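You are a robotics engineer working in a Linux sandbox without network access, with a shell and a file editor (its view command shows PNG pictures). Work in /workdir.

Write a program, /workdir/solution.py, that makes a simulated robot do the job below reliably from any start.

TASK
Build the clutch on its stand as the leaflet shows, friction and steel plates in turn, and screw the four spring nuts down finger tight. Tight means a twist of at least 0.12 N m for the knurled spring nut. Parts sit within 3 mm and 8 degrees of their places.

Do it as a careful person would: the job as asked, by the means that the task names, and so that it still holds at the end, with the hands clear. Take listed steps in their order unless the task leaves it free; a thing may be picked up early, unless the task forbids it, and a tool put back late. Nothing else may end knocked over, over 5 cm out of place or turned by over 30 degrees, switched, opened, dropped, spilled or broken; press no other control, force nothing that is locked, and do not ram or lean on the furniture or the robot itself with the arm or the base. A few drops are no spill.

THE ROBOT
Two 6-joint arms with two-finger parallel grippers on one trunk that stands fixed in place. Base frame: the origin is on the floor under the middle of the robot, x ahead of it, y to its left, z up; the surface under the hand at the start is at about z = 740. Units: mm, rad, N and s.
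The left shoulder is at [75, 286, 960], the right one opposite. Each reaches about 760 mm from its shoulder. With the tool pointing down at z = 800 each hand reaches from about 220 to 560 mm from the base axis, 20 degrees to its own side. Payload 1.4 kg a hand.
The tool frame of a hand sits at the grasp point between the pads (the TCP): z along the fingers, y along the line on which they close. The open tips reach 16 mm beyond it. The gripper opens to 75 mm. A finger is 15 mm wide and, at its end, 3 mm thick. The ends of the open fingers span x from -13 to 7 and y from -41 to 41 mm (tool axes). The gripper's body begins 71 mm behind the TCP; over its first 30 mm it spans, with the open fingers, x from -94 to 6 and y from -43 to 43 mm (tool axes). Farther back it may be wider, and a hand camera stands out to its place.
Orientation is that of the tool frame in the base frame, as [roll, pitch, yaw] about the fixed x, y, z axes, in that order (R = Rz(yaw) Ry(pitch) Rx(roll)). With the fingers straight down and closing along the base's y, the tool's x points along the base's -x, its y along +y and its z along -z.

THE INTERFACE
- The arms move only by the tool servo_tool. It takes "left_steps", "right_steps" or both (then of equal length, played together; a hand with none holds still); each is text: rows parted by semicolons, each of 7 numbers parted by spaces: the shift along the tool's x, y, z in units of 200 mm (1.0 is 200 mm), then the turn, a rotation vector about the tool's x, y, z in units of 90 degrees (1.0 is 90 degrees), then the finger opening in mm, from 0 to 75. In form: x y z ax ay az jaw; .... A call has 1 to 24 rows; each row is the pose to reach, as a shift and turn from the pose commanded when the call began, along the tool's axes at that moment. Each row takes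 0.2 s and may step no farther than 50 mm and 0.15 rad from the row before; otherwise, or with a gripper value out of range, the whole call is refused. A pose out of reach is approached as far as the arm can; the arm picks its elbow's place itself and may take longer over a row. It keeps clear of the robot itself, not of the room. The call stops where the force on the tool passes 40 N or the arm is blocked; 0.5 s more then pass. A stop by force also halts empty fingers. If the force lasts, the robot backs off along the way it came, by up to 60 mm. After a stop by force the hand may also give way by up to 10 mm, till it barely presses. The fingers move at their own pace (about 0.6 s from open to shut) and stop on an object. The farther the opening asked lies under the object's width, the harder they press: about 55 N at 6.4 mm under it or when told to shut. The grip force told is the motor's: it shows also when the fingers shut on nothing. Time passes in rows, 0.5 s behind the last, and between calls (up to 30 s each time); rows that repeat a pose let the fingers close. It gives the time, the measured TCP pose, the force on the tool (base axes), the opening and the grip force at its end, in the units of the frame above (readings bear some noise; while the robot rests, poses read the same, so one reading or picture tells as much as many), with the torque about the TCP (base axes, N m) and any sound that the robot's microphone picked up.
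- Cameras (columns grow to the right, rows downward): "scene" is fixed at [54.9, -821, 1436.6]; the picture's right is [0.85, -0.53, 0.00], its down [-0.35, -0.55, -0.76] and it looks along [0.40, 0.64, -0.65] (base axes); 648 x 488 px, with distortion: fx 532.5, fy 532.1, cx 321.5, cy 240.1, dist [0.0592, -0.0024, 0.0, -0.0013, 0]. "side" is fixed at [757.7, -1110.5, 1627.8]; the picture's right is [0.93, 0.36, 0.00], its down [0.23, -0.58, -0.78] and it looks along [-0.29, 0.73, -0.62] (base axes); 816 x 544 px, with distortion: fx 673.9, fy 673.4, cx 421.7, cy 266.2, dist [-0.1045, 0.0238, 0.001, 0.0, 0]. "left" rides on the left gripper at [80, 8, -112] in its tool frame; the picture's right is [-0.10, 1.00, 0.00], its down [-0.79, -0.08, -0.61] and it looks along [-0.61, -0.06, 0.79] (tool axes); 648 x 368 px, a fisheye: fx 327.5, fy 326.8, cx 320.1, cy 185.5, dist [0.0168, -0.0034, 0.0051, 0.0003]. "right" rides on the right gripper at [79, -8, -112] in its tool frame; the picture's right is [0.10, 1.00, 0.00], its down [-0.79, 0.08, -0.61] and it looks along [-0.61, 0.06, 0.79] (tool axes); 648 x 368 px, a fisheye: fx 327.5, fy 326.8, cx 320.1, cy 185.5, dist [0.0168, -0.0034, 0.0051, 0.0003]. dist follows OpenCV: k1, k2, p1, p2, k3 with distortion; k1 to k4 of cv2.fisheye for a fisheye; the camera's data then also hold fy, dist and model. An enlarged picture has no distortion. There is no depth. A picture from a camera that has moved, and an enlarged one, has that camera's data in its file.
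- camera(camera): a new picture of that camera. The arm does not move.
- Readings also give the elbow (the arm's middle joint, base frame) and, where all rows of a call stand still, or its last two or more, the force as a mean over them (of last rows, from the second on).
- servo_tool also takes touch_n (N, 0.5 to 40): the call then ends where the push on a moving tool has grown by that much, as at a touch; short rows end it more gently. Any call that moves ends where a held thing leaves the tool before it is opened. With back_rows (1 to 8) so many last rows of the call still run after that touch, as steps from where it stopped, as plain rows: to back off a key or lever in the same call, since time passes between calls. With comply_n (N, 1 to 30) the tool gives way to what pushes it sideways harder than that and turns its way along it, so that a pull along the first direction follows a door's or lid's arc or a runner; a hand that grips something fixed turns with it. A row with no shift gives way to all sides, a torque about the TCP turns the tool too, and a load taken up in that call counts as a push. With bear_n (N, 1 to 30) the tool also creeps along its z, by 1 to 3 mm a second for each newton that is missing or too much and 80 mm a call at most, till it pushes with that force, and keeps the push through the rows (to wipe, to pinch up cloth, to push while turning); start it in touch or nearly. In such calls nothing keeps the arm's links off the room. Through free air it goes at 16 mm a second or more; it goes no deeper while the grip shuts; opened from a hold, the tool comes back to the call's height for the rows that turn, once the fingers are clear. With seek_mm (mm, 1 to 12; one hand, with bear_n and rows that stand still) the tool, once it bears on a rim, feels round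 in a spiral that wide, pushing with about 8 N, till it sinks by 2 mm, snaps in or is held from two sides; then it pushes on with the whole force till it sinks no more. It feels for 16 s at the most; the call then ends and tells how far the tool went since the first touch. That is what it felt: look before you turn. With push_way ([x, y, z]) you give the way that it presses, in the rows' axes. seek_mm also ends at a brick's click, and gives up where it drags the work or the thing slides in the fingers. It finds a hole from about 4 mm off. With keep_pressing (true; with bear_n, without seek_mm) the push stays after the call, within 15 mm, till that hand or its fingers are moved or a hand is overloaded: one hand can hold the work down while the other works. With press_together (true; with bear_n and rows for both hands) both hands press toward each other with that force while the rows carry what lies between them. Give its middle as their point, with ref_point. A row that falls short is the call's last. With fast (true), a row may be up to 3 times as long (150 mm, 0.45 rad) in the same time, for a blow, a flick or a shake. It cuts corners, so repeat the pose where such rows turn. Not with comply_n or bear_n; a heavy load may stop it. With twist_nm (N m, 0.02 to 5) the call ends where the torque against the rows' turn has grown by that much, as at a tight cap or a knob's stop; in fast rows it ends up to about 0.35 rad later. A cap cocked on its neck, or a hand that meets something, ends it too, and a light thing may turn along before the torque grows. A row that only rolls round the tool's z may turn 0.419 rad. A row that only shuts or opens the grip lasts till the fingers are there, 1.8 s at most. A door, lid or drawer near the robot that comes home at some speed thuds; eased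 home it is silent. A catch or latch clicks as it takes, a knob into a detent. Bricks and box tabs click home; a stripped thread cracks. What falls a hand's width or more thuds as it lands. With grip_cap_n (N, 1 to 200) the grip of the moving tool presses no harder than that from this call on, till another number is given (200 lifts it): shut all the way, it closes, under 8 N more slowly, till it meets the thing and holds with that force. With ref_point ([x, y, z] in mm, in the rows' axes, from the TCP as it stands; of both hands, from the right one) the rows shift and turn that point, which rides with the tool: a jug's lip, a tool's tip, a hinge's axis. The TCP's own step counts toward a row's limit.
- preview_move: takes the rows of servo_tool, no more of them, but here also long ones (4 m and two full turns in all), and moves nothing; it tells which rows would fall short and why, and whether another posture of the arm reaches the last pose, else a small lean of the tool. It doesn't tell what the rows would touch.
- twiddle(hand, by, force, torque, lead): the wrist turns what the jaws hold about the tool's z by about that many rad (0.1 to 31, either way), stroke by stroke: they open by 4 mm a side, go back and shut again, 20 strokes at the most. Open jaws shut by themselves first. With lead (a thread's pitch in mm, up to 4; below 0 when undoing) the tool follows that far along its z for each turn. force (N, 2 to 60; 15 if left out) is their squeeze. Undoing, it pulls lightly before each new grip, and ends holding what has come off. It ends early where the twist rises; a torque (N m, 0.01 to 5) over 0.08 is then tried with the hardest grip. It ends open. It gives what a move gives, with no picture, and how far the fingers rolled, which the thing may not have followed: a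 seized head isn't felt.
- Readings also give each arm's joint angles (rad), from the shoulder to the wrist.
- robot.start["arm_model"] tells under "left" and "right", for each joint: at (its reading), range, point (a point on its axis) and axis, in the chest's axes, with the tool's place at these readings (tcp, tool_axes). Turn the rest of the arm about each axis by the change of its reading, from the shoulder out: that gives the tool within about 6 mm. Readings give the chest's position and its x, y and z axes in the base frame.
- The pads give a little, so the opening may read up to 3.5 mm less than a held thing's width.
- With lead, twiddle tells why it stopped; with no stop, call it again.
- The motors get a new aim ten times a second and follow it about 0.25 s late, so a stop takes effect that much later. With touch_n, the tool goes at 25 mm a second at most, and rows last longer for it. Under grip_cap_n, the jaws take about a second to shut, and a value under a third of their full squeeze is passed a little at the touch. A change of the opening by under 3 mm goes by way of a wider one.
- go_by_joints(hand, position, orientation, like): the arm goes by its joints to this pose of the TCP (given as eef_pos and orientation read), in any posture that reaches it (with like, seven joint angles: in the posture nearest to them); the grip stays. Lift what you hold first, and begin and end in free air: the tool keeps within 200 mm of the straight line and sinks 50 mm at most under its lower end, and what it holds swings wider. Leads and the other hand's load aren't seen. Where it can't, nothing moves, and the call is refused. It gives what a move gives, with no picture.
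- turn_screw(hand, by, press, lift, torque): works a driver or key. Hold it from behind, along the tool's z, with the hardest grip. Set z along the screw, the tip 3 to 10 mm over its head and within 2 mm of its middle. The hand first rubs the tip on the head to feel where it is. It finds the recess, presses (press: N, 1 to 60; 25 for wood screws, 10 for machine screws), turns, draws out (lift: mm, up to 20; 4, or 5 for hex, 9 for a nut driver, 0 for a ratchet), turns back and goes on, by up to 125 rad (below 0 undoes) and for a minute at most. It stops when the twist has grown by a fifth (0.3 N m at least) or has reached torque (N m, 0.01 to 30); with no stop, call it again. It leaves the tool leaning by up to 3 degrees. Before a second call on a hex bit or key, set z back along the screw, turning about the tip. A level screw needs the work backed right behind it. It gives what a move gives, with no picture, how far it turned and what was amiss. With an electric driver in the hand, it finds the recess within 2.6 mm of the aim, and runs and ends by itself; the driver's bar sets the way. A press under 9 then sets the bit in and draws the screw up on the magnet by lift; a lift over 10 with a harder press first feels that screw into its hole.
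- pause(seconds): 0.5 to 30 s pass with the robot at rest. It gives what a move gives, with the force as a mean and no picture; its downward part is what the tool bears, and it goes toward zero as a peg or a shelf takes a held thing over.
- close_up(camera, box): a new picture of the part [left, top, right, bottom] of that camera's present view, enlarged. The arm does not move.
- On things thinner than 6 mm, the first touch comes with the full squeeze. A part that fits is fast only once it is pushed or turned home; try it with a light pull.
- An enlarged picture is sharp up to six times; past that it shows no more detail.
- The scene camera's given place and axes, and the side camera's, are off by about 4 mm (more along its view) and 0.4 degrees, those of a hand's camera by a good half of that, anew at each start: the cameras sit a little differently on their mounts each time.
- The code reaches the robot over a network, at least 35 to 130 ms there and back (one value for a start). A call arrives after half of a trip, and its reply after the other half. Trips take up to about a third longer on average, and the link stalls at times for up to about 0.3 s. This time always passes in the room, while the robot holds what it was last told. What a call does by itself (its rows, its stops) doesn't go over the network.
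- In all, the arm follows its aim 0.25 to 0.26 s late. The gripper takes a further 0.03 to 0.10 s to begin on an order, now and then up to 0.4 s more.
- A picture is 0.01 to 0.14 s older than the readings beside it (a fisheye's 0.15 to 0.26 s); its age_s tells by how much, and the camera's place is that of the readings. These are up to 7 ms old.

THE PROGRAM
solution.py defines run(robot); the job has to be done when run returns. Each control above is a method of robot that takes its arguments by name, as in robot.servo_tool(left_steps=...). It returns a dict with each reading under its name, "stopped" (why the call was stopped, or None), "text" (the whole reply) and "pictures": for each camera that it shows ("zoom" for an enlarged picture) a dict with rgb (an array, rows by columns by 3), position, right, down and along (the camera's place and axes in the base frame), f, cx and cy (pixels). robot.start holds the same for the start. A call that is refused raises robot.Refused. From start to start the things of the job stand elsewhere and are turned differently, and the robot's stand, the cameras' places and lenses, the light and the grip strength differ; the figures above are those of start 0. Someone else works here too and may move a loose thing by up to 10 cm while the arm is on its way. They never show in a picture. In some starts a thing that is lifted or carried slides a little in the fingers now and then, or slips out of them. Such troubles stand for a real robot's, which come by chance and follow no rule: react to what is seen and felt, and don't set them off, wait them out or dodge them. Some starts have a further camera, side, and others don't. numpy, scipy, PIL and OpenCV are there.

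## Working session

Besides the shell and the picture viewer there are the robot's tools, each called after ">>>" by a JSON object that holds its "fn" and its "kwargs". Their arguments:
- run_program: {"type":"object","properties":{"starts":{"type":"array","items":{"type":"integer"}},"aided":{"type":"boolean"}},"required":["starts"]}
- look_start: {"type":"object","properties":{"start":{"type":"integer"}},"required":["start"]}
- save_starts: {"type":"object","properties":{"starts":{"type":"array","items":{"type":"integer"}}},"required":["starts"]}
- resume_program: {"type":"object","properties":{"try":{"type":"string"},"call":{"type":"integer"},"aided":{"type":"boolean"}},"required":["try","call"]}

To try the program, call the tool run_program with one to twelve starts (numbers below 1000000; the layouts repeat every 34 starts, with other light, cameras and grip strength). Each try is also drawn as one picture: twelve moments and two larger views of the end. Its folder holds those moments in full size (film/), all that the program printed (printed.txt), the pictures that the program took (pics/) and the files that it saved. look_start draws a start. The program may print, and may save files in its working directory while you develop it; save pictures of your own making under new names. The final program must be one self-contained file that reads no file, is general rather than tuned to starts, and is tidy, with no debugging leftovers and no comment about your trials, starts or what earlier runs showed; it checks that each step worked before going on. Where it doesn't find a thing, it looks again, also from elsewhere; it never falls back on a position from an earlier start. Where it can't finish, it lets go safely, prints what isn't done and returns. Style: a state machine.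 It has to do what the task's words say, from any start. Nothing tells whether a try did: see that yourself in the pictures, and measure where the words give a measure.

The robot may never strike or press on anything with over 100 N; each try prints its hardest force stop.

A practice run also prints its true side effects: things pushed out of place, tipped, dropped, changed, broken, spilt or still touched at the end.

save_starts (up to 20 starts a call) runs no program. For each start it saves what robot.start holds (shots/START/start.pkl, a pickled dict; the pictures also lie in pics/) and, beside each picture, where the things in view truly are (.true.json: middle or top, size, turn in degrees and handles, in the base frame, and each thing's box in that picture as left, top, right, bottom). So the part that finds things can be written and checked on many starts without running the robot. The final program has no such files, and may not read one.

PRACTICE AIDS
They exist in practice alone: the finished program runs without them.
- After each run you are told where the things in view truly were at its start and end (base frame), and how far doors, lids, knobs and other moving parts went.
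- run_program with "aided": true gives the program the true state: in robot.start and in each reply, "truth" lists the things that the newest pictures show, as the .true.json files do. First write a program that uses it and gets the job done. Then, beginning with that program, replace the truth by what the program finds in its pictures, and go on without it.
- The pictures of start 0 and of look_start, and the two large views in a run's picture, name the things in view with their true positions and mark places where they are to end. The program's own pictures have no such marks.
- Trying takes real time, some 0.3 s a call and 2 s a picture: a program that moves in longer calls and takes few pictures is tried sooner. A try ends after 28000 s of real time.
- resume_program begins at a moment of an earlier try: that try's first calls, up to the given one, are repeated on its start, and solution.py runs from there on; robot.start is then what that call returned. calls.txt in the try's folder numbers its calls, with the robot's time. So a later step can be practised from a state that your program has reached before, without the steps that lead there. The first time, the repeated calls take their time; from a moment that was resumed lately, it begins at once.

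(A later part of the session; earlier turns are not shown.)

```bash
cd /workdir && cat src/i_hand.py
```

```text
# ---------------------------------------------------------------------------
# Handiwork: taking a part, setting it down, bringing it into its place, and turning a nut.
# ---------------------------------------------------------------------------

class Fitter(Rig):
    LIGHT_GRIP = NUT.width - 2.5  # the pads slip on a nut that has come home
    CLEAR_OF_NUT = NUT.width + 9
    TWIST = 0.2                   # N m, well over what counts as tight

    def __init__(self, robot):
        super().__init__(robot)
        self.width = 0  # of the held part, between the pads

    def home_on_part(self, part, first):
        """Learns where the arm is from a part, unless that is hidden. Tells whether it rests as it was thought to."""
        arm, kind, span = self.arm, part.kind, 15 if first else 5
        view = arm.look(part.middle, kind.radius + span + 4)
        view.neighbours = self.room.fixture
        if kind.large or kind is WASHER:
            doubt = part.doubt(10, 4, 1, 6) if first else part.doubt(3, 2, 1, 3)
            fit = locate(view, kind.detail, part.T, doubt, span, grain=kind.grain)
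            seen = Part(kind, fit.T) if fit.match > 0.2 and fit.count >= 40 else None
        else:
            seen = recognise(view, self.room, part, span, first)
        if view.shows(part.skin + 2 * EZ).mean() < 0.5 and (seen is None or seen.match < 0.4 and not kind.large):
            return True
        if seen is None:
            raise Trouble("the %s is not where it was" % kind.name)
        agreement = seen.T[:3, 2] @ part.T[:3, 2]
        if (abs(agreement) if kind in ALIKE else agreement) < np.cos(14 * DEG):
            part.T = rested(view, seen, part.skin[:, 2].min())
            return False
        swing = spin(wrap(part.heading - seen.heading, 180) * (15 < tilt_of(part.T) < 165))
        correction = part.T @ inv(seen.T) if kind.large else pose(part.middle) @ swing @ pose(-seen.middle)
        arm.frame = correction @ arm.frame
        return True

    def take(self, part, grasp):
        """Closes in on the part by eye and grips it. Leaves it if it turns out to rest otherwise."""
        arm, tool = self.arm, part.T @ grasp.local
        vantage = self.over(tool, 75 if part.kind.large else 45, grasp.opening, point=part.middle)
        self.go(vantage, grasp.opening)
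        arm.settle(vantage, tries=1)
        if not self.home_on_part(part, True):
            return
        tips = carry(tool, hand_points(0))[:, 2].min()
        hover = raised(tool, np.clip(part.skin[:, 2].max() + 4 - tips, 7, 14))
        for _ in range(3):
            arm.settle(hover, (1.5, 2), tries=2)
            if not self.home_on_part(part, False):
                return
            if norm((arm.tool - hover)[:2, 3]) < 2.5:
                break
        arm.settle(arm.poised(tool, 4), (1.5, 1.5), tries=2)
        if arm.sink(tool[2, 3]) > (6.5 if part.kind.large else 4):
            raise Trouble("the fingers do not get down beside the %s" % part.kind.name)
        arm.grip(max(0, grasp.width - 10))
        if not grasp.width - 4.5 < arm.opening < grasp.width + 4:
            arm.grip(grasp.opening)
            raise Trouble("the fingers missed the %s" % part.kind.name)
        if not (part.upright or part.kind.large):
            part.T = turned(part.T, wrap(hand_yaw(tool) - part.heading, 90), part.middle)
        self.room.loose.remove(part)
        self.held, self.hold, self.width, part.fallen = part, inv(arm.tool) @ part.T, grasp.width, False

    def lift(self):
        arm = self.arm
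        lifted = self.over(arm.tool, 45, needed=-5)
        arm.rush(arm.line(lifted, 2))
        arm.glide(lifted)
        arm.sag = (arm.angles_for([lifted])[0] - arm.links) * self.held.kind.large
        self.see_hold()

    def holding(self):
        return self.held is not None and self.arm.opening > self.width - 5 and self.arm.squeeze > 8

    def see_hold(self):
        """Measures how the part sits between the fingers."""
        arm, kind = self.arm, self.held.kind
        if not self.holding():
            raise Trouble("the %s has slipped out" % kind.name)
        self.held.T = arm.tool @ self.hold
        view, lean = arm.look(self.held.middle, kind.radius + 14), 1.5 if self.held.upright else 4
        fit = locate(view, kind.detail, self.held.T, self.held.doubt(3, 3, lean, 4), 4, kind.turns, kind.grain)
        if fit.match < 0.3:
            swings = [arm.tool @ pose(R=rot(EY * a * DEG)) @ self.hold for a in range(-24, 25, 8)]
            slid = best_of(locate(view, kind.detail, T, self.held.doubt(8, 3, 5, 5), 12, kind.turns[::2], kind.grain)
                           for T in swings)
            fit = slid if slid.match > 1.25 * fit.match else fit
        if fit.match < 0.15:
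            raise Trouble("the %s is not to be seen in the hand" % kind.name)
        self.held.T = steadied(view, kind, fit.T, self.held.T)
        if kind is NUT and fit.match > 0.3 and knurl(view, fit.T) < -0.4:
            self.held.T = flipped(NUT, self.held.T)
        self.hold = inv(arm.tool) @ self.held.T

    def has_slid(self, view):
        """Whether the picture shows the held part elsewhere than it was."""
        if not self.holding():
            return True
        body, T = self.held.kind.detail, self.arm.tool @ self.hold
        view.blockers = []
        stays = refine(view, body, T, T, [0.3] * 6, (2, 2))
        moves = locate(view, body, T, self.held.doubt(3, 1, 2, 2), 5, tries=2)
        return moves.match > 1.3 * stays.match and norm(np.subtract(*view.project([T[:3, 3], moves.T[:3, 3]]))) > 4

    def let_go(self, gap):
        self.arm.grip(self.width + 2 * gap)
        self.held, self.arm.sag = None, np.zeros(6)

    def withdraw(self):
        """Raises the hand straight out from among the parts."""
        arm = self.arm
        lowest = carry(arm.tool, self.points())[:, 2].min()
        clear = self.room.top + 8 if norm(arm.tool[:2, 3]) < 110 else Room.CRUISE
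        if lowest < clear:
            arm.glide(self.over(arm.tool, clear - lowest, needed=-20))

    def set_down(self, spot):
        """Lowers the held part onto the board at the tool pose spot, and leaves it there."""
        arm, part = self.arm, self.held
        above = self.over(spot, 30)
        self.go(above)
        arm.settle(above, tries=1)
        arm.settle(arm.poised(spot, 8), (3, 2), tries=2)
        arm.dip(6)
        while arm.tool[2, 3] > spot[2, 3] - 10 and arm.dip(3, False) > 1.2:
            pass
        arm.ease()
        part.T = arm.tool @ self.hold
        self.let_go(WIDE_GAP)
        if part.lean < 45:
            part.T = pose((*part.middle[:2], BOARD_TOP)) @ spin(yaw_of(part.T))
        self.room.loose.append(part)
        self.withdraw()

    def see_clutch(self, doubt=(1.5, 1.5, 1, 0.3, 0.3, 0.1), radius=70):
        """A picture of the clutch, by which the arm learns where it is."""
        view = self.arm.look(EZ * min(self.room.top - 15, 45), radius)
        if self.held:
            view.blockers.append((self.held.kind.shape, self.arm.tool @ self.hold))
        body = self.room.assembly + [(part.kind.shape, part.T) for part in self.room.astray]
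        if self.home(view, body, 25 * EZ, doubt, 2 * doubt[0]):
            return view
        if self.home(view, body, 25 * EZ, [20, 20, 5, 1, 1, 3], 40, least=0.25):
            self.follow_stand()
        elif not self.home(view, body, 25 * EZ, doubt, 2 * doubt[0], least=0.13):
            raise Trouble("the clutch is not to be seen")
        return view

    def see_site(self, mate=None):
        """A first picture of the clutch on arriving, which also tells how the parts that have play now sit."""
        view = self.see_clutch((5, 5, 4, 1, 1, 0.1), 85)
        self.see_play(view, [BASKET, FRICTION_PLATE], 1.2, range(-21, 22, 3))
        self.see_play(view, [HUB, STEEL_PLATE, PRESSURE_PLATE, BEARING, SPRING, NUT], 0.5, range(-6, 7, 3))
        if mate is BEARING:
            self.see_play(view, [BEARING], 1.8, [0])
        return view

    def see_play(self, view, kinds, play, turns):
        """Finds how the built parts of some kinds have turned as one, and shifted within their play."""
        group = [part for part in self.room.built if part.kind in kinds]
        if not group:
            return
        others = [part for part in self.room.built + self.room.astray if part not in group]
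        view.neighbours = alone(STAND) + [(part.kind.shape, part.T) for part in others]
        T = group[0].T
        shapes = [(part.kind.shape, inv(T) @ part.T) for part in group]
        starts = [fit.T for fit in scan(view, shapes, [T @ spin(turn) for turn in turns], 1, 0.8)[:2]] + [T]
        fit = best_of(refine(view, shapes, start, pose(T[2, 3] * EZ, start[:3, :3]), [0.5, 0.5, 0.1, 0.05, 0.05, 3],
                             (6, 4, 2.5, 2)) for start in starts)
        view.neighbours = []
        if fit.match > 0.18 and fit.count > 30:
            shift = pose((*fit.T[:2, 3].clip(-play, play), T[2, 3])) @ spin(yaw_of(fit.T)) @ inv(T)
            for part in group + [part for part in self.room.astray if part.kind in kinds]:
                part.T = shift @ part.T

    def held_at(self):
        """Where the held part is now, after a look at the clutch and at the part."""
        if self.has_slid(self.see_clutch()):
            self.see_hold()
        return self.arm.tool @ self.hold

    def line_up(self, goal, within, drop):
        """Hovers so that a dip of the shoulder, by about drop, will bring the held part to the pose goal."""
        arm, aims, strayed = self.arm, [], False
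        arm.settle(arm.poised(goal @ inv(self.hold), drop), (1, 1.5), tries=2)
        for attempt in range(14):
            hold, height = self.hold, self.held_at()[2, 3] - goal[2, 3]
            miss = norm((arm.tool_at(arm.nodded(arm.links, -max(height, 0) * bool(drop))) @ self.hold - goal)[:2, 3])
            if drop and height < -3 and miss < 2.5:
                return
            if miss < within * max(1, 0.5 + attempt / 8) and -3 < height < 3 + 2 * drop:
                return
            aims = aims[-2:] * (hold is self.hold) + [arm.nodded(arm.angles_for([goal @ inv(self.hold)])[0], drop)]
            target = arm.tool_at(np.mean(aims, axis=0))
            if strayed and miss > 2.5:
                arm.settle(raised(target, 10), (1.2, 2), tries=4)
            strayed = miss > 2.5 and not strayed
            arm.settle(target, tries=1, gain=0.35)
        raise Trouble("the %s does not come to rest over its place" % self.held.kind.name)

    def enter(self, step, seat, release):
        """Brings the held part past the rim at its gate, down to the height release.

        Where it lands on the rim, it is tried a little to each side.
        """
        arm, past = self.arm, max(step.gate - 3.5, release + 2.5)
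        creep = 0.4 * (step.kind is NUT)  # the dip takes a part outward, and a nut has no play for that
        for out, aside in ((0, 0), (-1.3, 0), (1.3, 0), (0, -1.3), (0, 1.3), (-2.4, 0), (2.4, 0)):
            gate = pose(carry(spin(hand_yaw(arm.tool)), (out - creep, aside, step.gate - step.seat))) @ seat
            self.line_up(gate, step.within, 3.5)
            down = raised(gate, release - step.gate) @ inv(self.hold)
            arm.sink(down[2, 3] + max(step.gate - 2.5 - release, 0))
            if arm.tool[2, 3] > down[2, 3] + 1.5:
                arm.lower(down)
            arm.ease()
            height = self.held_at()[2, 3]
            if height < past:
                return
            arm.glide(raised(arm.tool, step.gate + 5 - height))
        raise Trouble("the %s does not go in" % step.kind.name)

    def straddle(self, nut, yaw, tilt):
        """Lowers the open fingers about a nut on its stud. Tells where the stud is."""
        arm = self.arm
        above = self.over(nut_pose(nut.middle, yaw, tilt), 30, self.CLEAR_OF_NUT)
        self.go(above, self.CLEAR_OF_NUT)
        arm.settle(above, tries=1)
        self.see_site()
        tool = nut_pose(nut.middle, yaw, tilt)
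        arm.settle(raised(tool, 16), (1.5, 2), tries=2)
        self.see_clutch()
        if norm(arm.settle(tool, (1.2, 1.5), tries=3)) > 5:
            raise Trouble("the fingers do not get down beside the nut")
        return nut.T[:3, 3]

    def start_thread(self, post, first, last, tilt):
        """Gives a nut its first turn in short strokes that bear down on it. Tells by how many degrees."""
        angle = min(40, (first - last) / 2)
        start, count = raised(nut_pose(post, (first + last) / 2 + angle, tilt), -2), int(200 / angle)
        for _ in range(count):
            self.stroke(start, post, angle, self.LIGHT_GRIP, 8, fast=True)
        return count * angle

    def stroke(self, start, post, angle, jaw, pace, **options):
        """Swings the open hand back to start, grips the nut and turns it clockwise.

        Tells why it stopped early, if it did: the twist has grown, or the pads have slipped off the nut.
        """
        arm = self.arm
        behind = wrap(hand_yaw(start) - hand_yaw(arm.tool))
        back, forth = arm.arc(turned(start, -behind, post), post, behind, 17), arm.arc(start, post, -angle, pace)
        rest = (back[-1] + forth[0]) / 2
        aims = [arm.aim, *back[1:], back[-1], rest, rest]
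        arm.move(aims, [self.CLEAR_OF_NUT] * (len(aims) - 1) + [jaw], fast=True)
        if abs(arm.opening - NUT.width) > 3.5 and jaw < NUT.width - 5:
            raise Trouble("the fingers missed the nut")
        stopped = arm.send(forth[1:] + forth[-1:], **options) or ""
        if stopped and "torque" not in stopped and "held thing" not in stopped:
            raise Trouble(stopped)
        if arm.opening < self.LIGHT_GRIP + 0.3 and not stopped:
            raise Trouble("the nut is not between the fingers")
        return stopped
```

```bash
cd /workdir && cat src/j_job.py
```

```text
# ---------------------------------------------------------------------------
# The job, as a state machine. Each state's method returns the next state.
# ---------------------------------------------------------------------------

class State(Enum):
    PREPARE = auto()  # learn how the cameras and arms sit, and where the stand is
    SURVEY = auto()   # look over the bench for the parts
    CHOOSE = auto()   # choose the next part, the arm and the grasp
    LOOK = auto()     # look closely at that part and what is about it
    PICK = auto()     # take it
    STAGE = auto()    # set it down where it can be taken better
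    FIT = auto()      # put it in its place on the stand
    CHECK = auto()    # see whether it sits there
    SCREW = auto()    # turn a nut down till it is tight
    RECOVER = auto()  # get the hand free after a trouble
    FINISH = auto()   # let go, clear the hands away and report
    DONE = auto()


class Job(Fitter):
    PATIENCE = 14  # troubles borne in one step

    def __init__(self, robot):
        super().__init__(robot)
        self.plan = None
        self.placed = None  # the part that was let go on the stand, until it is seen to sit there
        self.tight = False  # whether that part is a nut whose twist has risen
        self.fresh = []     # the parts in the last close look
        self.hints = []     # places at which to look first for a lost part
        self.misses = []    # the grasps that were tried in this step
        self.troubles = self.looks = self.surveys = 0

    @property
    def step(self):
        return STEPS[len(self.room.built)]

    def known(self, kind):
        return [part for part in self.room.loose if part.kind is kind]

    def lacking(self, kind):
        return len(self.known(kind)) < sum(step.kind is kind for step in STEPS[len(self.room.built):])

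    def run(self, state=State.PREPARE):
        while state is not State.DONE:
            state = self.advance(state)

    def advance(self, state):
        try:
            state = getattr(self, state.name.lower())()
        except (Trouble, self.robot.Refused) as trouble:
            print("%s: %s" % (state.name.capitalize(), trouble))
            self.troubles += 1
            state = State.RECOVER
        return State.FINISH if self.troubles > self.PATIENCE and state is not State.DONE else state

    def prepare(self):
        if not self.sightings:
            for arm in self.arms:
                arm.find_fingers()
            self.use(self.arms[1 - self.troubles % 2])
            self.find_stand()
        self.room.leaflet = UNSEEN_LEAFLET
        for arm in sorted(self.arms, key=lambda arm: arm is not self.arm):
            self.use(arm)
            self.calibrate()
        return State.SURVEY

    def glance(self, point, distance, yaw=None):
        """A wide picture of the bench about a point, or None if the arm can't get there."""
        try:
            self.face(point, distance, yaw, 0, 75)
        except Unreachable:
            return None
        view = self.arm.look()
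        if self.home(view, self.room.fixture, point, [10, 10, 4, 1, 1, 1.5], 25, 1.5) and not self.surveys:
            self.sightings.append((self.arm, self.arm.links, inv(view.eye), point, 0.5))
        return view

    def notice(self, view):
        """Takes what a picture shows into the list of loose parts. Tells which parts are new in it."""
        room, found = self.room, detect(view, self.room)
        for part in room.loose:
            if plain(view, part) and not (part is self.placed or part.fallen):
                part.match /= 2
        parts, room.loose = distinct(found + room.loose), []
        for part in parts:
            if part.match > 0.2 and self.lacking(part.kind) or part.match > 0.5 and not part.on_stand:
                room.loose.append(part)
        for kind in filter(self.lacking, LARGE * bool(self.surveys)):
            found += fallen_part(view, room, kind)
            room.loose += [part for part in found if part.kind is kind and part.fallen]
        return [part for part in found if part in room.loose]

    def viewpoints(self):
        """Where to look, and with which arm: at the hints and the clutch, then along the bench."""
        for point, distance in [(hint, 330) for hint in self.hints] + [(30 * EZ, 230)] * bool(self.room.built):
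            for yaw in (-35, 35):
                arm = min(self.arms, key=lambda arm: norm(arm.span(point)) - 100 * (arm is self.arm))
                yield arm, point, distance, arm.bearing(point) + yaw
        xs, ys, distance = ((-245, -90, 70), (80, 240, 400), 280) if self.surveys else ((-165, 30), (110, 330), 370)
        yaw = (0, 35, -35)[self.surveys % 3]
        for arm in sorted(self.arms, key=lambda arm: arm is not self.arm):
            for k, y in enumerate(ys):
                for x in xs[::(-1) ** k]:
                    yield arm, np.array([x, y if arm is self.left else -y, BOARD_TOP]), distance, yaw

    def survey(self):
        views = []
        for arm, point, distance, yaw in self.viewpoints():
            self.use(arm)
            view = self.glance(point, distance, yaw)
            if view and not self.surveys:
                views.append(view)
            elif view:
                self.fresh = self.notice(view) * (self.looks > 1)
                if not any(self.lacking(step.kind) for step in STEPS):
                    break
        if views:
            self.adjust()
            self.room.leaflet = find_leaflet(views) or UNSEEN_LEAFLET
            for view in views:
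                self.notice(view)
        self.hints, self.surveys = [], self.surveys + 1
        return State.CHOOSE

    def candidates(self):
        """Lists of the parts to take next, the most urgent first."""
        room, due = self.room, self.known(self.step.kind)
        if room.astray:
            yield room.astray
            return
        if self.step.kind is BASKET and self.troubles < 5:
            yield [part for part in room.loose if not part.kind.large and part.middle[0] > -20
                   and norm(part.middle) < 200 and hemmed_in(self.arms, room, part)]
        yield [part for part in due if part.fallen]
        yield due
        yield [part for part in room.loose if part not in due and any(
            norm(part.middle - other.middle) < part.kind.radius + other.kind.radius + 45 for other in due)]

    def choose(self):
        if len(self.room.built) == len(STEPS):
            return State.FINISH
        for parts in self.candidates():
            plans = [make_plan(self.room, arm, self.builder, self.step, part, self.misses)
                     for part in parts for arm in self.arms]
            plans = [plan for plan in plans if plan.grasp]
            if plans:
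                break
        else:
            print("Choose: no %s is seen within reach" % self.step.kind.name)
            self.troubles += 3
            return State.CHECK if self.placed else self.search_anew(self.room.astray or self.known(self.step.kind))

        def ready(plan):
            return plan.part is self.placed or plan.part in self.fresh and plan.arm is self.arm

        self.plan = max(plans, key=lambda plan: plan.rating + 3 * self.looks * ready(plan) + 2 * (plan.arm is self.arm))
        return State.PICK if ready(self.plan) else State.LOOK

    def search_anew(self, parts):
        """Forgets where these parts were thought to be, and looks there first."""
        self.room.loose = [part for part in self.room.loose if part not in parts]
        self.hints = [part.middle for part in parts]
        return State.SURVEY

    def look(self):
        part, large = self.plan.part, self.plan.part.kind.large
        self.looks += 1
        self.troubles += self.looks > 4
        self.use(self.plan.arm)
        self.face(part.middle, 230 if large else 200, hand_yaw(part.T @ self.plan.grasp.local), 5, 75)
        view = self.arm.look(part.middle, 100 if large else 75)
        self.home(view, self.room.fixture, part.middle, [8, 8, 3, 0.5, 0.5, 1], 14, 1)
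        self.room.loose.remove(part)
        self.fresh = self.notice(view)
        if any(other.kind is part.kind and norm(other.middle - part.middle) < 100 for other in self.fresh):
            return State.CHOOSE
        self.hints = [part.middle]
        return State.SURVEY

    def pick(self):
        plan = self.plan
        self.looks, self.fresh = 0, []
        self.misses.append((plan.arm, plan.part.T @ plan.grasp.local))
        self.troubles += len(self.misses) > 4
        self.use(plan.arm)
        self.take(plan.part, plan.grasp)
        if not self.held:
            self.fresh = [plan.part]
            self.withdraw()
            return State.CHOOSE
        self.placed = None
        self.lift()
        return State.FIT if plan.spot is None else State.STAGE

    def stage(self):
        arm, room = self.arm, self.room
        arm.frame = arm.calibrated
        self.held.T = arm.tool @ self.hold
        spots = free_spots(room, arm, self.builder, self.held)
        spot, _ = best_spot(room, arm, spots, self.held, self.hold, self.width)
        if spot is None:
            spot = any_spot(room, arm, spots, self.held, self.hold)
        self.set_down(spot)
        return State.CHOOSE

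    def fit(self):
        arm, room, step = self.arm, self.room, self.step

        def tool(height):
            return raised(step.datum(room), height - step.seat) @ place @ inv(self.hold)

        arm.frame = arm.calibrated
        place, rating = best_place(room, arm, step, self.hold, self.width, -1)
        if rating > 0:
            vantage = tool(room.top + APPROACH)
            if step.kind in (BASKET, HUB, PRESSURE_PLATE):
                asides = [pose((0, y, z)) for z in (-6, -25, -45) for y in (115, -115, 90, -90)]
                vantage = self.first_clear(vantage @ asides)
            self.go(vantage)
            arm.settle(vantage, tries=1)
            self.see_hold()
            self.see_site(step.mate)
            place, rating = best_place(room, arm, step, self.hold, self.width, -1, place)
        if rating <= 0:
            return State.STAGE
        above = tool(room.top + APPROACH)
        if norm(step_to(arm.tool, above) * [1, 1, 1, 100, 100, 100]) > 15:
            arm.rush(arm.line(raised(above, 3), 3))
            arm.settle(above, tries=1)
        if step.kind.large:
            arm.settle(tool(room.top + 8), (1.5, 2.5), tries=3)

        heights = np.arange(step.release[0], step.release[1] + 0.1, 0.5)
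        clear = room.space([tool(height) for height in heights], hand_points(self.width + 2 * LET_GO)) > 1.2
        release, seat = heights[clear.argmax() if clear.any() else -1], step.datum(room) @ place
        if step.gate is None:
            self.line_up(raised(seat, release + 1 - step.seat), step.within, 0)
        else:
            self.enter(step, seat, release)
        self.leave(LET_GO)
        self.withdraw()
        return State.CHECK

    def leave(self, gap):
        """Lets go of the part over the stand."""
        part = self.held
        part.T, part.match = self.step.seat_near(self.room, self.arm.tool @ self.hold), 1
        self.let_go(gap)
        self.room.loose.append(part)
        self.placed, self.tight = part, False

    def check(self):
        room, step, part = self.room, self.step, self.placed
        least, unscrewed, fits = 0.18 if step.kind.large else 0.25, step.kind is NUT and not self.tight, []
        distance, tilt = (200, 10) if step.kind.large else (160, 25)
        for turn in (0, 45, -45):
            self.face(part.middle, distance, self.arm.bearing(part.middle) + turn, tilt, 75)
            view = self.see_site()
            view.neighbours, seat = room.assembly, step.seat_near(room, part.T)
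            fit = find_placed(view, step, seat, unscrewed)
            if fit.match > least and sits(step, seat, fit.T, unscrewed):
                return self.go_on(seat, fit.T, unscrewed)
            fits.append(fit)
        fit = best_of(fits)
        if fit.match <= least:
            room.loose.remove(part)
            self.placed, self.hints = None, [seat[:3, 3]]
            raise Trouble("the %s is not to be seen in its place" % step.kind.name)
        print("Check: the %s is not seated" % step.kind.name)
        self.troubles += 1
        if self.tight and sits(step, seat, fit.T, True):
            return self.go_on(seat, fit.T, True)
        part.T = fit.T
        return State.CHOOSE

    def go_on(self, seat, T, unscrewed):
        """The next state, when the placed part is seen at T to be as it should."""
        part = self.placed
        if unscrewed:
            part.T = raised(seat, T[2, 3] - seat[2, 3])
            return State.SCREW
        part.T = pose((*T[:2, 3], seat[2, 3])) @ spin(yaw_of(T)) if part.kind in (BASKET, HUB) else seat
        self.room.loose.remove(part)
        self.room.built.append(part)
        self.placed, self.misses, self.troubles = None, [], 0
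        return State.CHOOSE

    def screw(self):
        nut = self.placed
        ways = [(arm, tilt, *sweep(self.room, arm, nut.middle, tilt)) for arm in self.arms for tilt in range(0, 41, 10)]
        arm, tilt, first, last = max(ways, key=lambda way: way[2] - way[3] - way[1] / 2 + 20 * (way[0] is self.arm))
        angle = first - last
        if angle < 15:
            raise Trouble("the hand has no room to turn the nut")
        self.use(arm)
        arm.frame, self.tight = arm.calibrated, False
        post = self.straddle(nut, (first + last) / 2, tilt)
        way = 360 * (nut.T[2, 3] - self.step.seat) / PITCH - self.start_thread(post, first, last, tilt)
        start = nut_pose(post, first, tilt)
        for _ in range(int(way / angle)):
            if self.stroke(start, post, angle, self.LIGHT_GRIP, 17, fast=True):
                break
        for _ in range(int(1000 / angle)):
            if "torque" in self.stroke(start, post, min(angle, 90), 0, 4, twist_nm=self.TWIST):
                self.tight = True
                break
        arm.grip(self.CLEAR_OF_NUT)
        nut.T = raised(nut.T, self.step.seat - nut.T[2, 3])
        self.withdraw()
        self.troubles += not self.tight
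        return State.CHECK

    def recover(self):
        self.fresh = []
        if self.held:
            self.arm.grip(self.arm.jaw)
            self.held.T = self.arm.tool @ self.hold
            if not self.holding() and self.held.on_stand and self.held.kind is self.step.kind:
                self.leave(WIDE_GAP)
            elif not self.holding():
                self.hints = [np.r_[self.held.middle[:2], BOARD_TOP]]
                self.let_go(WIDE_GAP)
        elif self.placed and self.placed.kind is NUT:
            self.arm.grip(self.CLEAR_OF_NUT)
        self.withdraw()
        if self.held:
            return State.STAGE
        if self.placed:
            return State.CHECK
        if any(self.sighted(arm) < 2 for arm in self.arms):
            return State.PREPARE
        return State.SURVEY if self.hints or not self.surveys else State.CHOOSE

    def finish(self):
        for action in [self.stage] * self.holding() + [self.withdraw, self.stand_back]:
            try:
                action()
            except (Trouble, self.robot.Refused) as trouble:
                print("Finish: %s" % trouble)
        left = [step.kind.name for step in STEPS[len(self.room.built):]]
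        print("Not fitted: %s." % ", ".join(left) if left else "The clutch is built and its four nuts are tight.")
        return State.DONE


def run(robot):
    Job(robot).run()
```

```bash
cd /workdir && cat src/c_vision.py && sed -n 1,227p src/e_room.py
```

```text
# ---------------------------------------------------------------------------
# Vision: fitting shapes to the edges in a picture.
# ---------------------------------------------------------------------------

def eye_of(picture):
    axes = np.array([picture["right"], picture["down"], picture["along"]], float).T
    return pose(picture["position"], rot(rotvec(axes)))


class View:
    """An undistorted picture and the pose of its camera.

    Solids may stand in the way: the hand, blockers that are roughly known, and neighbours
    that are known exactly.
    """

    def __init__(self, picture, eye, hand, gains):
        self.eye, self.hand, self.blockers, self.neighbours = eye, hand, [], []
        self.f, self.centre = picture["f"], np.array([picture["cx"], picture["cy"]])
        self.rgb = cv2.GaussianBlur((picture["rgb"] * gains).astype(np.float32), (0, 0), 0.8)
        self.develop()

    def develop(self):
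        self.tone = 8 * np.sqrt(self.rgb + 6)
        self.size = np.array(self.rgb.shape[1::-1])
        self.maps, self.traces = {}, []

    def shrunk(self, factor):
        small = copy(self)
        small.rgb = cv2.resize(self.rgb, None, fx=1 / factor, fy=1 / factor, interpolation=cv2.INTER_AREA)
        small.f, small.centre = self.f / factor, (self.centre + 0.5) / factor - 0.5
        small.develop()
        return small

    def project(self, points):
        local = (np.atleast_2d(points) - self.eye[:3, 3]) @ self.eye[:3, :3]
        return self.f * local[:, :2] / np.maximum(local[:, 2:], 1e-3) + self.centre

    def rays(self, pixels):
        flat = (np.atleast_2d(pixels) - self.centre) / self.f
        return np.c_[flat, np.ones(len(flat))] @ self.eye[:3, :3].T

    def at_height(self, pixels, z):
        rays = self.rays(pixels)
        return self.eye[:3, 3] + rays * (z - self.eye[2, 3]) / np.minimum(rays[:, 2:], -1e-3)

    def scale(self, point):
        """Pixels to the mm at a point."""
        return self.f / max((point - self.eye[:3, 3]) @ self.eye[:3, 2], 1)

    def inside(self, pixels, margin=4):
        return ((pixels > margin) & (pixels < self.size - 1 - margin)).all(1)

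    def shows(self, points, others=()):
        seen = self.inside(self.project(points))
        for solids, skin in ((self.hand + self.blockers, -1.2), (self.neighbours + list(others), Shape.SKIN)):
            for shape, T in solids:
                back = inv(T)
                seen[seen] = ~shape.hides(carry(back, self.eye[:3, 3]), carry(back, points[seen]), skin)
        return seen

    def silhouette(self, points):
        """The mask of the convex hull of the points."""
        mask = np.zeros(self.size[::-1], np.uint8)
        return cv2.fillConvexPoly(mask, cv2.convexHull(self.project(points).clip(-9999, 9999).astype(np.int32)), 1) > 0

    def sample(self, image, pixels):
        pixels = pixels.astype(np.float32)
        return cv2.remap(image, pixels[..., 0], pixels[..., 1], cv2.INTER_LINEAR, borderMode=cv2.BORDER_REPLICATE)

    def trace(self, body, T):
        """Points on the edges in view of a body at T, and points just ahead of them, in the body's frame.

        For a body of many shapes, this is worked out only once for poses that look nearly alike.
        """
        for known, pixels, pairs in self.traces:
            if known is body and np.abs(self.project(carry(T, pairs[0])) - pixels).max() < 7:
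                return pairs
        solids, pairs = [(shape, T @ local) for shape, local in body], []
        for k, (shape, place) in enumerate(solids):
            edge, tangent = shape.edges(carry(inv(place), self.eye[:3, 3]))
            seen = self.shows(carry(place, edge), solids[:k] + solids[k + 1:])
            pairs.append(carry(body[k][1], [edge[seen], edge[seen] + 0.01 * tangent[seen]]))
        pairs = np.concatenate(pairs, 1)
        if len(body) > 2 and pairs.size:
            self.traces.append((body, self.project(carry(T, pairs[0])), pairs))
        return pairs

    def outline(self, body, T):
        """Edges in view of a body (shapes with their poses in its frame) at T: points, pixels, normals."""
        points, ahead = carry(T, self.trace(body, T))
        pixels = self.project(points)
        along = unit(self.project(ahead) - pixels)
        return points, pixels, np.c_[along[:, 1], -along[:, 0]]

    def nearest_edges(self, pixels, normals, reach):
        """Along each normal: the offset of the likeliest edge, and its strength."""
        span = int(np.ceil(reach)) + 2
        steps = np.arange(-span, span + 1)
        line = pixels[:, None] + steps[:, None] * normals[:, None]
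        aside = 1.5 * normals[:, None, ::-1] * (1, -1)
        profile = sum(self.sample(self.tone, line + k * aside) for k in (-1, 0, 1)) / 3
        slope = norm(profile[:, 2:] - profile[:, :-2], axis=2)
        a, b, c = slope[:, :-2], slope[:, 1:-1], slope[:, 2:]
        strength = b / (b + 12) * ((b >= a) & (b >= c) & (b > 2.5))
        best = (strength * np.exp(-1.5 * (steps[2:-2] / reach) ** 2)).argmax(1)
        a, b, c, strength = (m[np.arange(len(best)), best] for m in (a, b, c, strength))
        return steps[2:-2][best] + 0.5 * (a - c) / np.minimum(a - 2 * b + c, -1e-6) * (strength > 0), strength

    def edge_maps(self, shrink):
        """For eight directions, how strong an edge runs near each pixel of the shrunken picture."""
        if shrink not in self.maps:
            small = cv2.resize(self.tone, None, fx=1 / shrink, fy=1 / shrink, interpolation=cv2.INTER_AREA)
            gx, gy = cv2.Sobel(small, -1, 1, 0) / 4, cv2.Sobel(small, -1, 0, 1) / 4
            maps = np.array([norm(np.cos(a) * gx + np.sin(a) * gy, axis=2) for a in np.arange(8) * np.pi / 8])
            maps = np.maximum(maps - 0.7 * np.roll(maps, 4, 0) - 1, 0)
            self.maps[shrink] = np.array([cv2.GaussianBlur(m / (m + 12), (0, 0), 0.9) for m in maps], np.float32)
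        return self.maps[shrink]


class Fit:
    """A pose found in a picture; match tells how well the shape's edges are borne out."""

    def __init__(self, T, match=0.0, count=0):
        self.T, self.match, self.count = T, match, count


def refine(view, body, T, expected, doubt, reaches):
    """Draws the body's edges onto the picture's edges. doubt: mm along and degrees about x, y, z."""
    prior = np.diag(1 / (np.array(doubt, float) * [1, 1, 1, DEG, DEG, DEG]) ** 2)
    for reach in reaches:
        points, pixels, normals = view.outline(body, T)
        if len(points) < 12:
            return Fit(T)
        offset, strength = view.nearest_edges(pixels, normals, reach)
        local, goal = carry(inv(T), points), pixels + offset[:, None] * normals
        for width in np.maximum(0.7, reach * np.array([0.7, 0.5, 0.4, 0.3])):
            points = carry(T, local)
            pixels = view.project(points)
            depth = (points - view.eye[:3, 3]) @ view.eye[:3, 2]
            pull = np.c_[view.f * normals, -(normals * (pixels - view.centre)).sum(1)] @ view.eye[:3, :3].T
            pull /= depth[:, None]
            error, J = ((pixels - goal) * normals).sum(1), np.c_[pull, np.cross(points - T[:3, 3], pull)]
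            weight = strength / (1 + (error / width) ** 2) ** 2 * min(1, 150 / len(error)) / width ** 2
            slope = J.T @ (weight * error) + prior @ step_to(expected, T)
            T = nudged(T, -np.linalg.solve(J.T @ (J * weight[:, None]) + prior, slope))
    return Fit(T, float(np.mean(strength * np.exp(-0.5 * error ** 2))), len(error))


def scan(view, body, guesses, span, grain, peaks=1):
    """Slides each guess over the picture by up to span mm, in steps of grain mm; best first."""
    scale = view.scale(guesses[0][:3, 3])
    shrink = max(1.0, round(2 * grain * scale) / 2)
    reach = int(np.ceil(span * scale / shrink))
    maps = np.pad(view.edge_maps(shrink), ((0, 0), (reach + 1,) * 2, (reach + 1,) * 2))
    windows = np.lib.stride_tricks.sliding_window_view(maps, (2 * reach + 1,) * 2, (1, 2))
    results = []
    for T in guesses:
        _, pixels, normals = view.outline(body, T)
        if len(pixels) < 12:
            continue
        some = slice(None, None, len(pixels) // 400 + 1)
        u, v = np.round((pixels[some] + 0.5) / shrink + 0.5).astype(int).T
        direction = np.round(np.arctan2(normals[some, 1], normals[some, 0]) * 8 / np.pi).astype(int) % 8
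        score = windows[direction, v, u].mean(0)
        for _ in range(peaks):
            row, column = np.unravel_index(score.argmax(), score.shape)
            middle = view.project(T[:3, 3]) + shrink * np.array([column - reach, row - reach])
            place = view.eye[:3, 3] + view.rays(middle)[0] * view.f / view.scale(T[:3, 3])
            results.append(Fit(pose(place, T[:3, :3]), score.max(), len(pixels)))
            score[max(row - 2, 0):row + 3, max(column - 2, 0):column + 3] = 0
    return sorted(results, key=lambda fit: -fit.match)


def best_of(fits):
    return max(fits, key=lambda fit: fit.match)


def locate(view, body, expected, doubt, span, turns=(0,), grain=0.8, tries=5):
    """Finds a body within span mm across the line of sight, and within its doubt in depth."""
    sight = unit(expected[:3, 3] - view.eye[:3, 3])
    depths = np.arange(-(doubt[2] // 1.5), doubt[2] // 1.5 + 1) * 2.5
    guesses = [pose(sight * depth) @ expected @ spin(turn) for depth in depths for turn in turns]
    starts = [fit.T for fit in scan(view, body, guesses, span, grain, 2)[:tries]] or [expected]
    fit = best_of(refine(view, body, T, pose(expected[:3, 3], T[:3, :3]), doubt, (7, 4, 2.5)) for T in starts)
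    return refine(view, body, fit.T, expected @ spin(yaw_of(inv(expected) @ fit.T)), doubt, (3, 2, 2))


# ---------------------------------------------------------------------------
# The room: what stands where, and how much space it leaves the hand.
# ---------------------------------------------------------------------------

BLADE = np.array([(6.5, -60), (6, 15.5), (-4, 15.5), (-94, -42)])  # a finger's outline in the tool's x and z
HAND_BODY = np.array(  # points on the gripper's body, the camera and the wrist
    [(x, y, z) for x in (-94, -44, 8) for y in (-60, -30, 0, 30, 60) for z in (-55, -100)]
    + [(x, y, z) for x, z in ((45, -116), (88, -105), (102, -122), (85, -136)) for y in (-20, -7, 7, 20)]
    + [(-44 + 45 * np.cos(a), 45 * np.sin(a), z) for a in np.arange(6) * np.pi / 3 for z in (-150, -240)])


def pinch_point(tilt, reach):
    """The middle of the pads, in the tool's frame, at reach above their lowest point."""
    height = BLADE @ -np.array([np.sin(tilt * DEG), np.cos(tilt * DEG)])
    low = height.argmin()
    sides = [np.arange(low, -1, -1), np.arange(low, len(BLADE))]
    x, z = np.mean([[np.interp(height[low] + reach, height[side], BLADE[side, k]) for k in (0, 1)]
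                    for side in sides], axis=0)
    return np.array([x, 0, z])


def hand_points(opening):
    """Points on the whole hand, in the tool's frame."""
    along = np.array([0, 0.04, 0.08, 0.13, 0.2, 0.28, 0.36, 0.45, 0.55, 0.7, 0.85, 1])[:, None]
    x, z = np.vstack([BLADE[1] + along * (BLADE[0] - BLADE[1]), BLADE[2] + along * (BLADE[3] - BLADE[2]),
                      np.c_[np.zeros(7), np.linspace(15.5, -44, 7)]]).T
    back = np.interp(-z, [-15.5, 0, 12, 30, 48], [2.6, 5, 7, 14.5, 22])
    blades = [np.c_[x, side * (opening / 2 + y) + 0 * x, z] for side in (-1, 1) for y in (0, back)]
    return np.vstack(blades + [HAND_BODY])


def gap(aside, above):
    """The distance to a solid, from how far a point is beside it and above it. Below 0 is inside."""
    return np.hypot(np.maximum(aside, 0), np.maximum(above, 0)) + np.minimum(np.maximum(aside, above), 0)


def beside(box, points):
    return np.maximum(abs(points[..., 0] - box[0]) - box[2], abs(points[..., 1] - box[1]) - box[3])


def floor_at(point):
    return BOARD_TOP if beside(BOARD, point) < 0 else TABLE_TOP


class Part:
    """match: how well a picture bore it out. fallen: whether it is a large part that lies askew or on others."""

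    def __init__(self, kind, T, match=0.0, fallen=False):
        self.kind, self.T, self.match, self.fallen = kind, T, match, fallen

    @property
    def middle(self):
        return carry(self.T, EZ * self.kind.height / 2)

    @property
    def upright(self):
        return tilt_of(self.T) < 12

    @property
    def lean(self):
        """How far it is from standing as it should."""
        return min(tilt_of(self.T), 180 - tilt_of(self.T)) if self.kind in ALIKE else tilt_of(self.T)

    @property
    def level(self):
        """Whether it rests flat on an end or on its side, rather than leans."""
        return abs(wrap(tilt_of(self.T), 90)) < 15

    def doubt(self, level, height, lean, turn):
        """These doubts of its pose, for a fit. A round part that stands has no turn to doubt."""
        return [level, level, height, lean, lean, turn if self.kind.period or self.lean > 12 else 0.2]

    @property
    def heading(self):
        """The yaw of the axis of a part that lies or leans."""
        return np.arctan2(self.T[1, 2], self.T[0, 2]) / DEG

    @property
    def on_stand(self):
        return norm(self.middle[:2]) < 58 and self.skin[:, 2].min() > 6

    @property
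    def skin(self):
        return carry(self.T, self.kind.skin)

    def distance(self, points):
        x, y, z = carry(inv(self.T), points).T
        cx, cy, inner, outer, bottom, top = self.kind.bulk.T[..., None]
        radius = np.hypot(x - cx, y - cy)
        aside = np.maximum(radius - outer, np.where(inner > 0, inner - radius, -np.inf))
        return gap(aside, z - top if self.upright else np.maximum(z - top, bottom - z)).min(0)


class Room:
    """The bench and the parts: loose ones, and those built onto the stand."""

    BASE = 0, 0, 61, 61, BOARD_TOP, 0
    SHAFT = [ring(0, 20.8, 0, 10), ring(0, 8.4, 0, 42.5)]
    ROOMY = 25   # more clearance than this is of no account
    RESERVE = 9  # so much clearance from the robot's body counts for little, since the arm's aim leads the hand
    CRUISE = 45  # no loose part is taller, wherever it may have been put
    DETOURS = ([(up, 0) for up in (0, 20, 45, 75, 110, 150, 200)]
               + [(up, out) for out in (50, 110) for up in (30, 90, 160)])

    def __init__(self):
        self.loose, self.built = [], []
        self.trunk = ORIGIN
        self.leaflet = None

    def fitted(self, kind):
        return [part for part in self.built if part.kind is kind]

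    @property
    def astray(self):
        """The parts that are on the stand, but are not known to be in their seats."""
        return [part for part in self.loose if part.on_stand]

    @property
    def top(self):
        return max([self.SHAFT[1][5]] + [part.T[2, 3] + part.kind.height for part in self.built])

    @property
    def assembly(self):
        return alone(STAND) + [(part.kind.shape, part.T) for part in self.built]

    @property
    def fixture(self):
        return self.assembly + alone(TRAY)

    @property
    def decks(self):
        """The radius and the height of each round face of the clutch that a part could fall on."""
        return [(outer, part.T[2, 3] + top) for part in self.built
                for _, _, inner, outer, _, top in part.kind.bulk if outer > 12 and not inner]

    def support(self, kind, middle, leaning):
        """The height of what a small part with its middle there would rest on."""
        if beside(self.BASE, middle) < 0:
            return max([0] + [top for radius, top in self.decks if norm(middle[:2]) < radius + 4])
        if kind is WASHER and beside(PEDESTAL, middle) < 8:
            return PEDESTAL[5]
        return BOARD_TOP if beside(BOARD, middle) < (-2 if leaning else 3) else TABLE_TOP

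    def behind_leaflet(self, points):
        """How far points lie behind the plane of the leaning leaflet, and how far beside it."""
        x, y, z = np.moveaxis(carry(inv(self.leaflet[0]), points), -1, 0)
        return x - 0.34 * z, abs(y) - self.leaflet[1]

    def from_body(self, points):
        """How far points are from the robot's own shelf and shoulders."""
        own = carry(inv(self.trunk), points)
        shoulders = np.hypot(own[..., 0] - 75, abs(own[..., 1]) - 286) - 59
        return np.minimum(gap(beside(SHELF, own), own[..., 2] - SHELF[5]), shoulders) - 2.5

    def clearance(self, points, floor):
        """For each set of points, the least distance to the things that rise above floor."""
        shape, points = points.shape[:-1], points.reshape(-1, 3)
        _, y, z = points.T
        bins = gap(np.minimum(y + BOARD[3] + 150, BOARD[3] + 45 - y), z - 90)
        body = self.from_body(points)
        least = np.minimum(np.maximum(body - self.RESERVE, np.minimum(body, body / 10)), bins)
        if floor < TABLE_TOP:
            least = np.minimum(least, z - TABLE_TOP)
        if self.leaflet:
            behind, aside = self.behind_leaflet(points)
            least = np.minimum(least, gap(np.maximum(-behind, aside), z - 300))
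        low = np.flatnonzero(z < 75 + self.ROOMY)
        points, nearest = points[low], least[low]
        x, y, z = points.T
        for box in [BOARD, BLOCK, PEDESTAL, self.BASE] + RAILS:
            near = (beside(box, points) < self.ROOMY) & (box[5] > floor)
            nearest[near] = np.minimum(nearest[near], gap(beside(box, points[near]), z[near] - box[5]))
        for cx, cy, _, outer, _, top in PEGS + self.SHAFT:
            nearest = np.minimum(nearest, gap(np.hypot(x - cx, y - cy) - outer, z - top))
        for part in self.loose + self.built:
            cx, cy, cz = part.middle
            near = np.maximum.reduce([abs(x - cx), abs(y - cy), z - cz]) < part.kind.radius + self.ROOMY + 3
            nearest[near] = np.minimum(nearest[near], part.distance(points[near]))
        least[low] = nearest
        return least.reshape(shape).min(-1)

    def space(self, poses, points, floor=-np.inf):
        """The clearance of points that ride with the tool, at each of the poses."""
        poses = np.array(poses).reshape(-1, 4, 4)
        return self.clearance(points @ poses[:, :3, :3].transpose(0, 2, 1) + poses[:, None, :3, 3], floor)

    def in_sight(self, eye, point):
        """Whether nothing that is tall stands between the eye and the point."""
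        line = point + np.arange(60, max(norm(eye - point), 61), 10)[:, None] * unit(eye - point)
        return self.clearance(line[None], BOARD_TOP)[0] > 5

    def route(self, arm, goal, points):
        """Link angles that lead the arm to the pose goal, as low as leaves it clear of the room."""
        def leeway(poses):
            lowest = (poses[:, 2, :3] @ points.T).min(1) + poses[:, 2, 3]
            return np.minimum(self.space(poses, points), lowest - self.CRUISE + 22)

        start, end = arm.tool, arm.angles_for([goal])[0]
        ends = np.array([start, goal])
        needed = leeway(ends) - 1
        best = -np.inf, None
        for rise, out in self.DETOURS:
            height = min(start[2, 3], goal[2, 3]) + rise
            path = [arm.links] + [q for T in ends for q in self.above(arm, T, height, out)] + [end]
            fine = np.vstack([np.linspace(a, b, int(np.abs(b - a).max() / (1.5 * DEG)) + 2)
                              for a, b in zip(path, path[1:])])
            poses = arm.tool_at(fine)
            away = norm(poses[:, None, :3, 3] - ends[:, :3, 3], axis=2)
            spare = (leeway(poses) - np.minimum((needed + away / 4).min(1), 22)).min()
            if spare >= 0:
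                return path[1:]
            if spare > best[0]:
                best = spare, path[1:]
        if best[0] < -12:
            raise Unreachable("no clear way for the arm")
        return best[1]

    def above(self, arm, T, height, out):
        """The link angles, if any, for a pose that high over T and that much farther out, or as near as is in reach."""
        if height < T[2, 3] + 5 and not out:
            return []
        outward = carry(spin(arm.bearing(T[:3, 3])), EX)
        shift = EZ * max(height - T[2, 3], 0) + self.trunk[:3, 0] * out
        q, spare = arm.solve([pose(shift + outward * d) @ T for d in (0, -15, 15, -30, 30, -50, -80, -120)])
        return list(q[spare > 0][:1])
```

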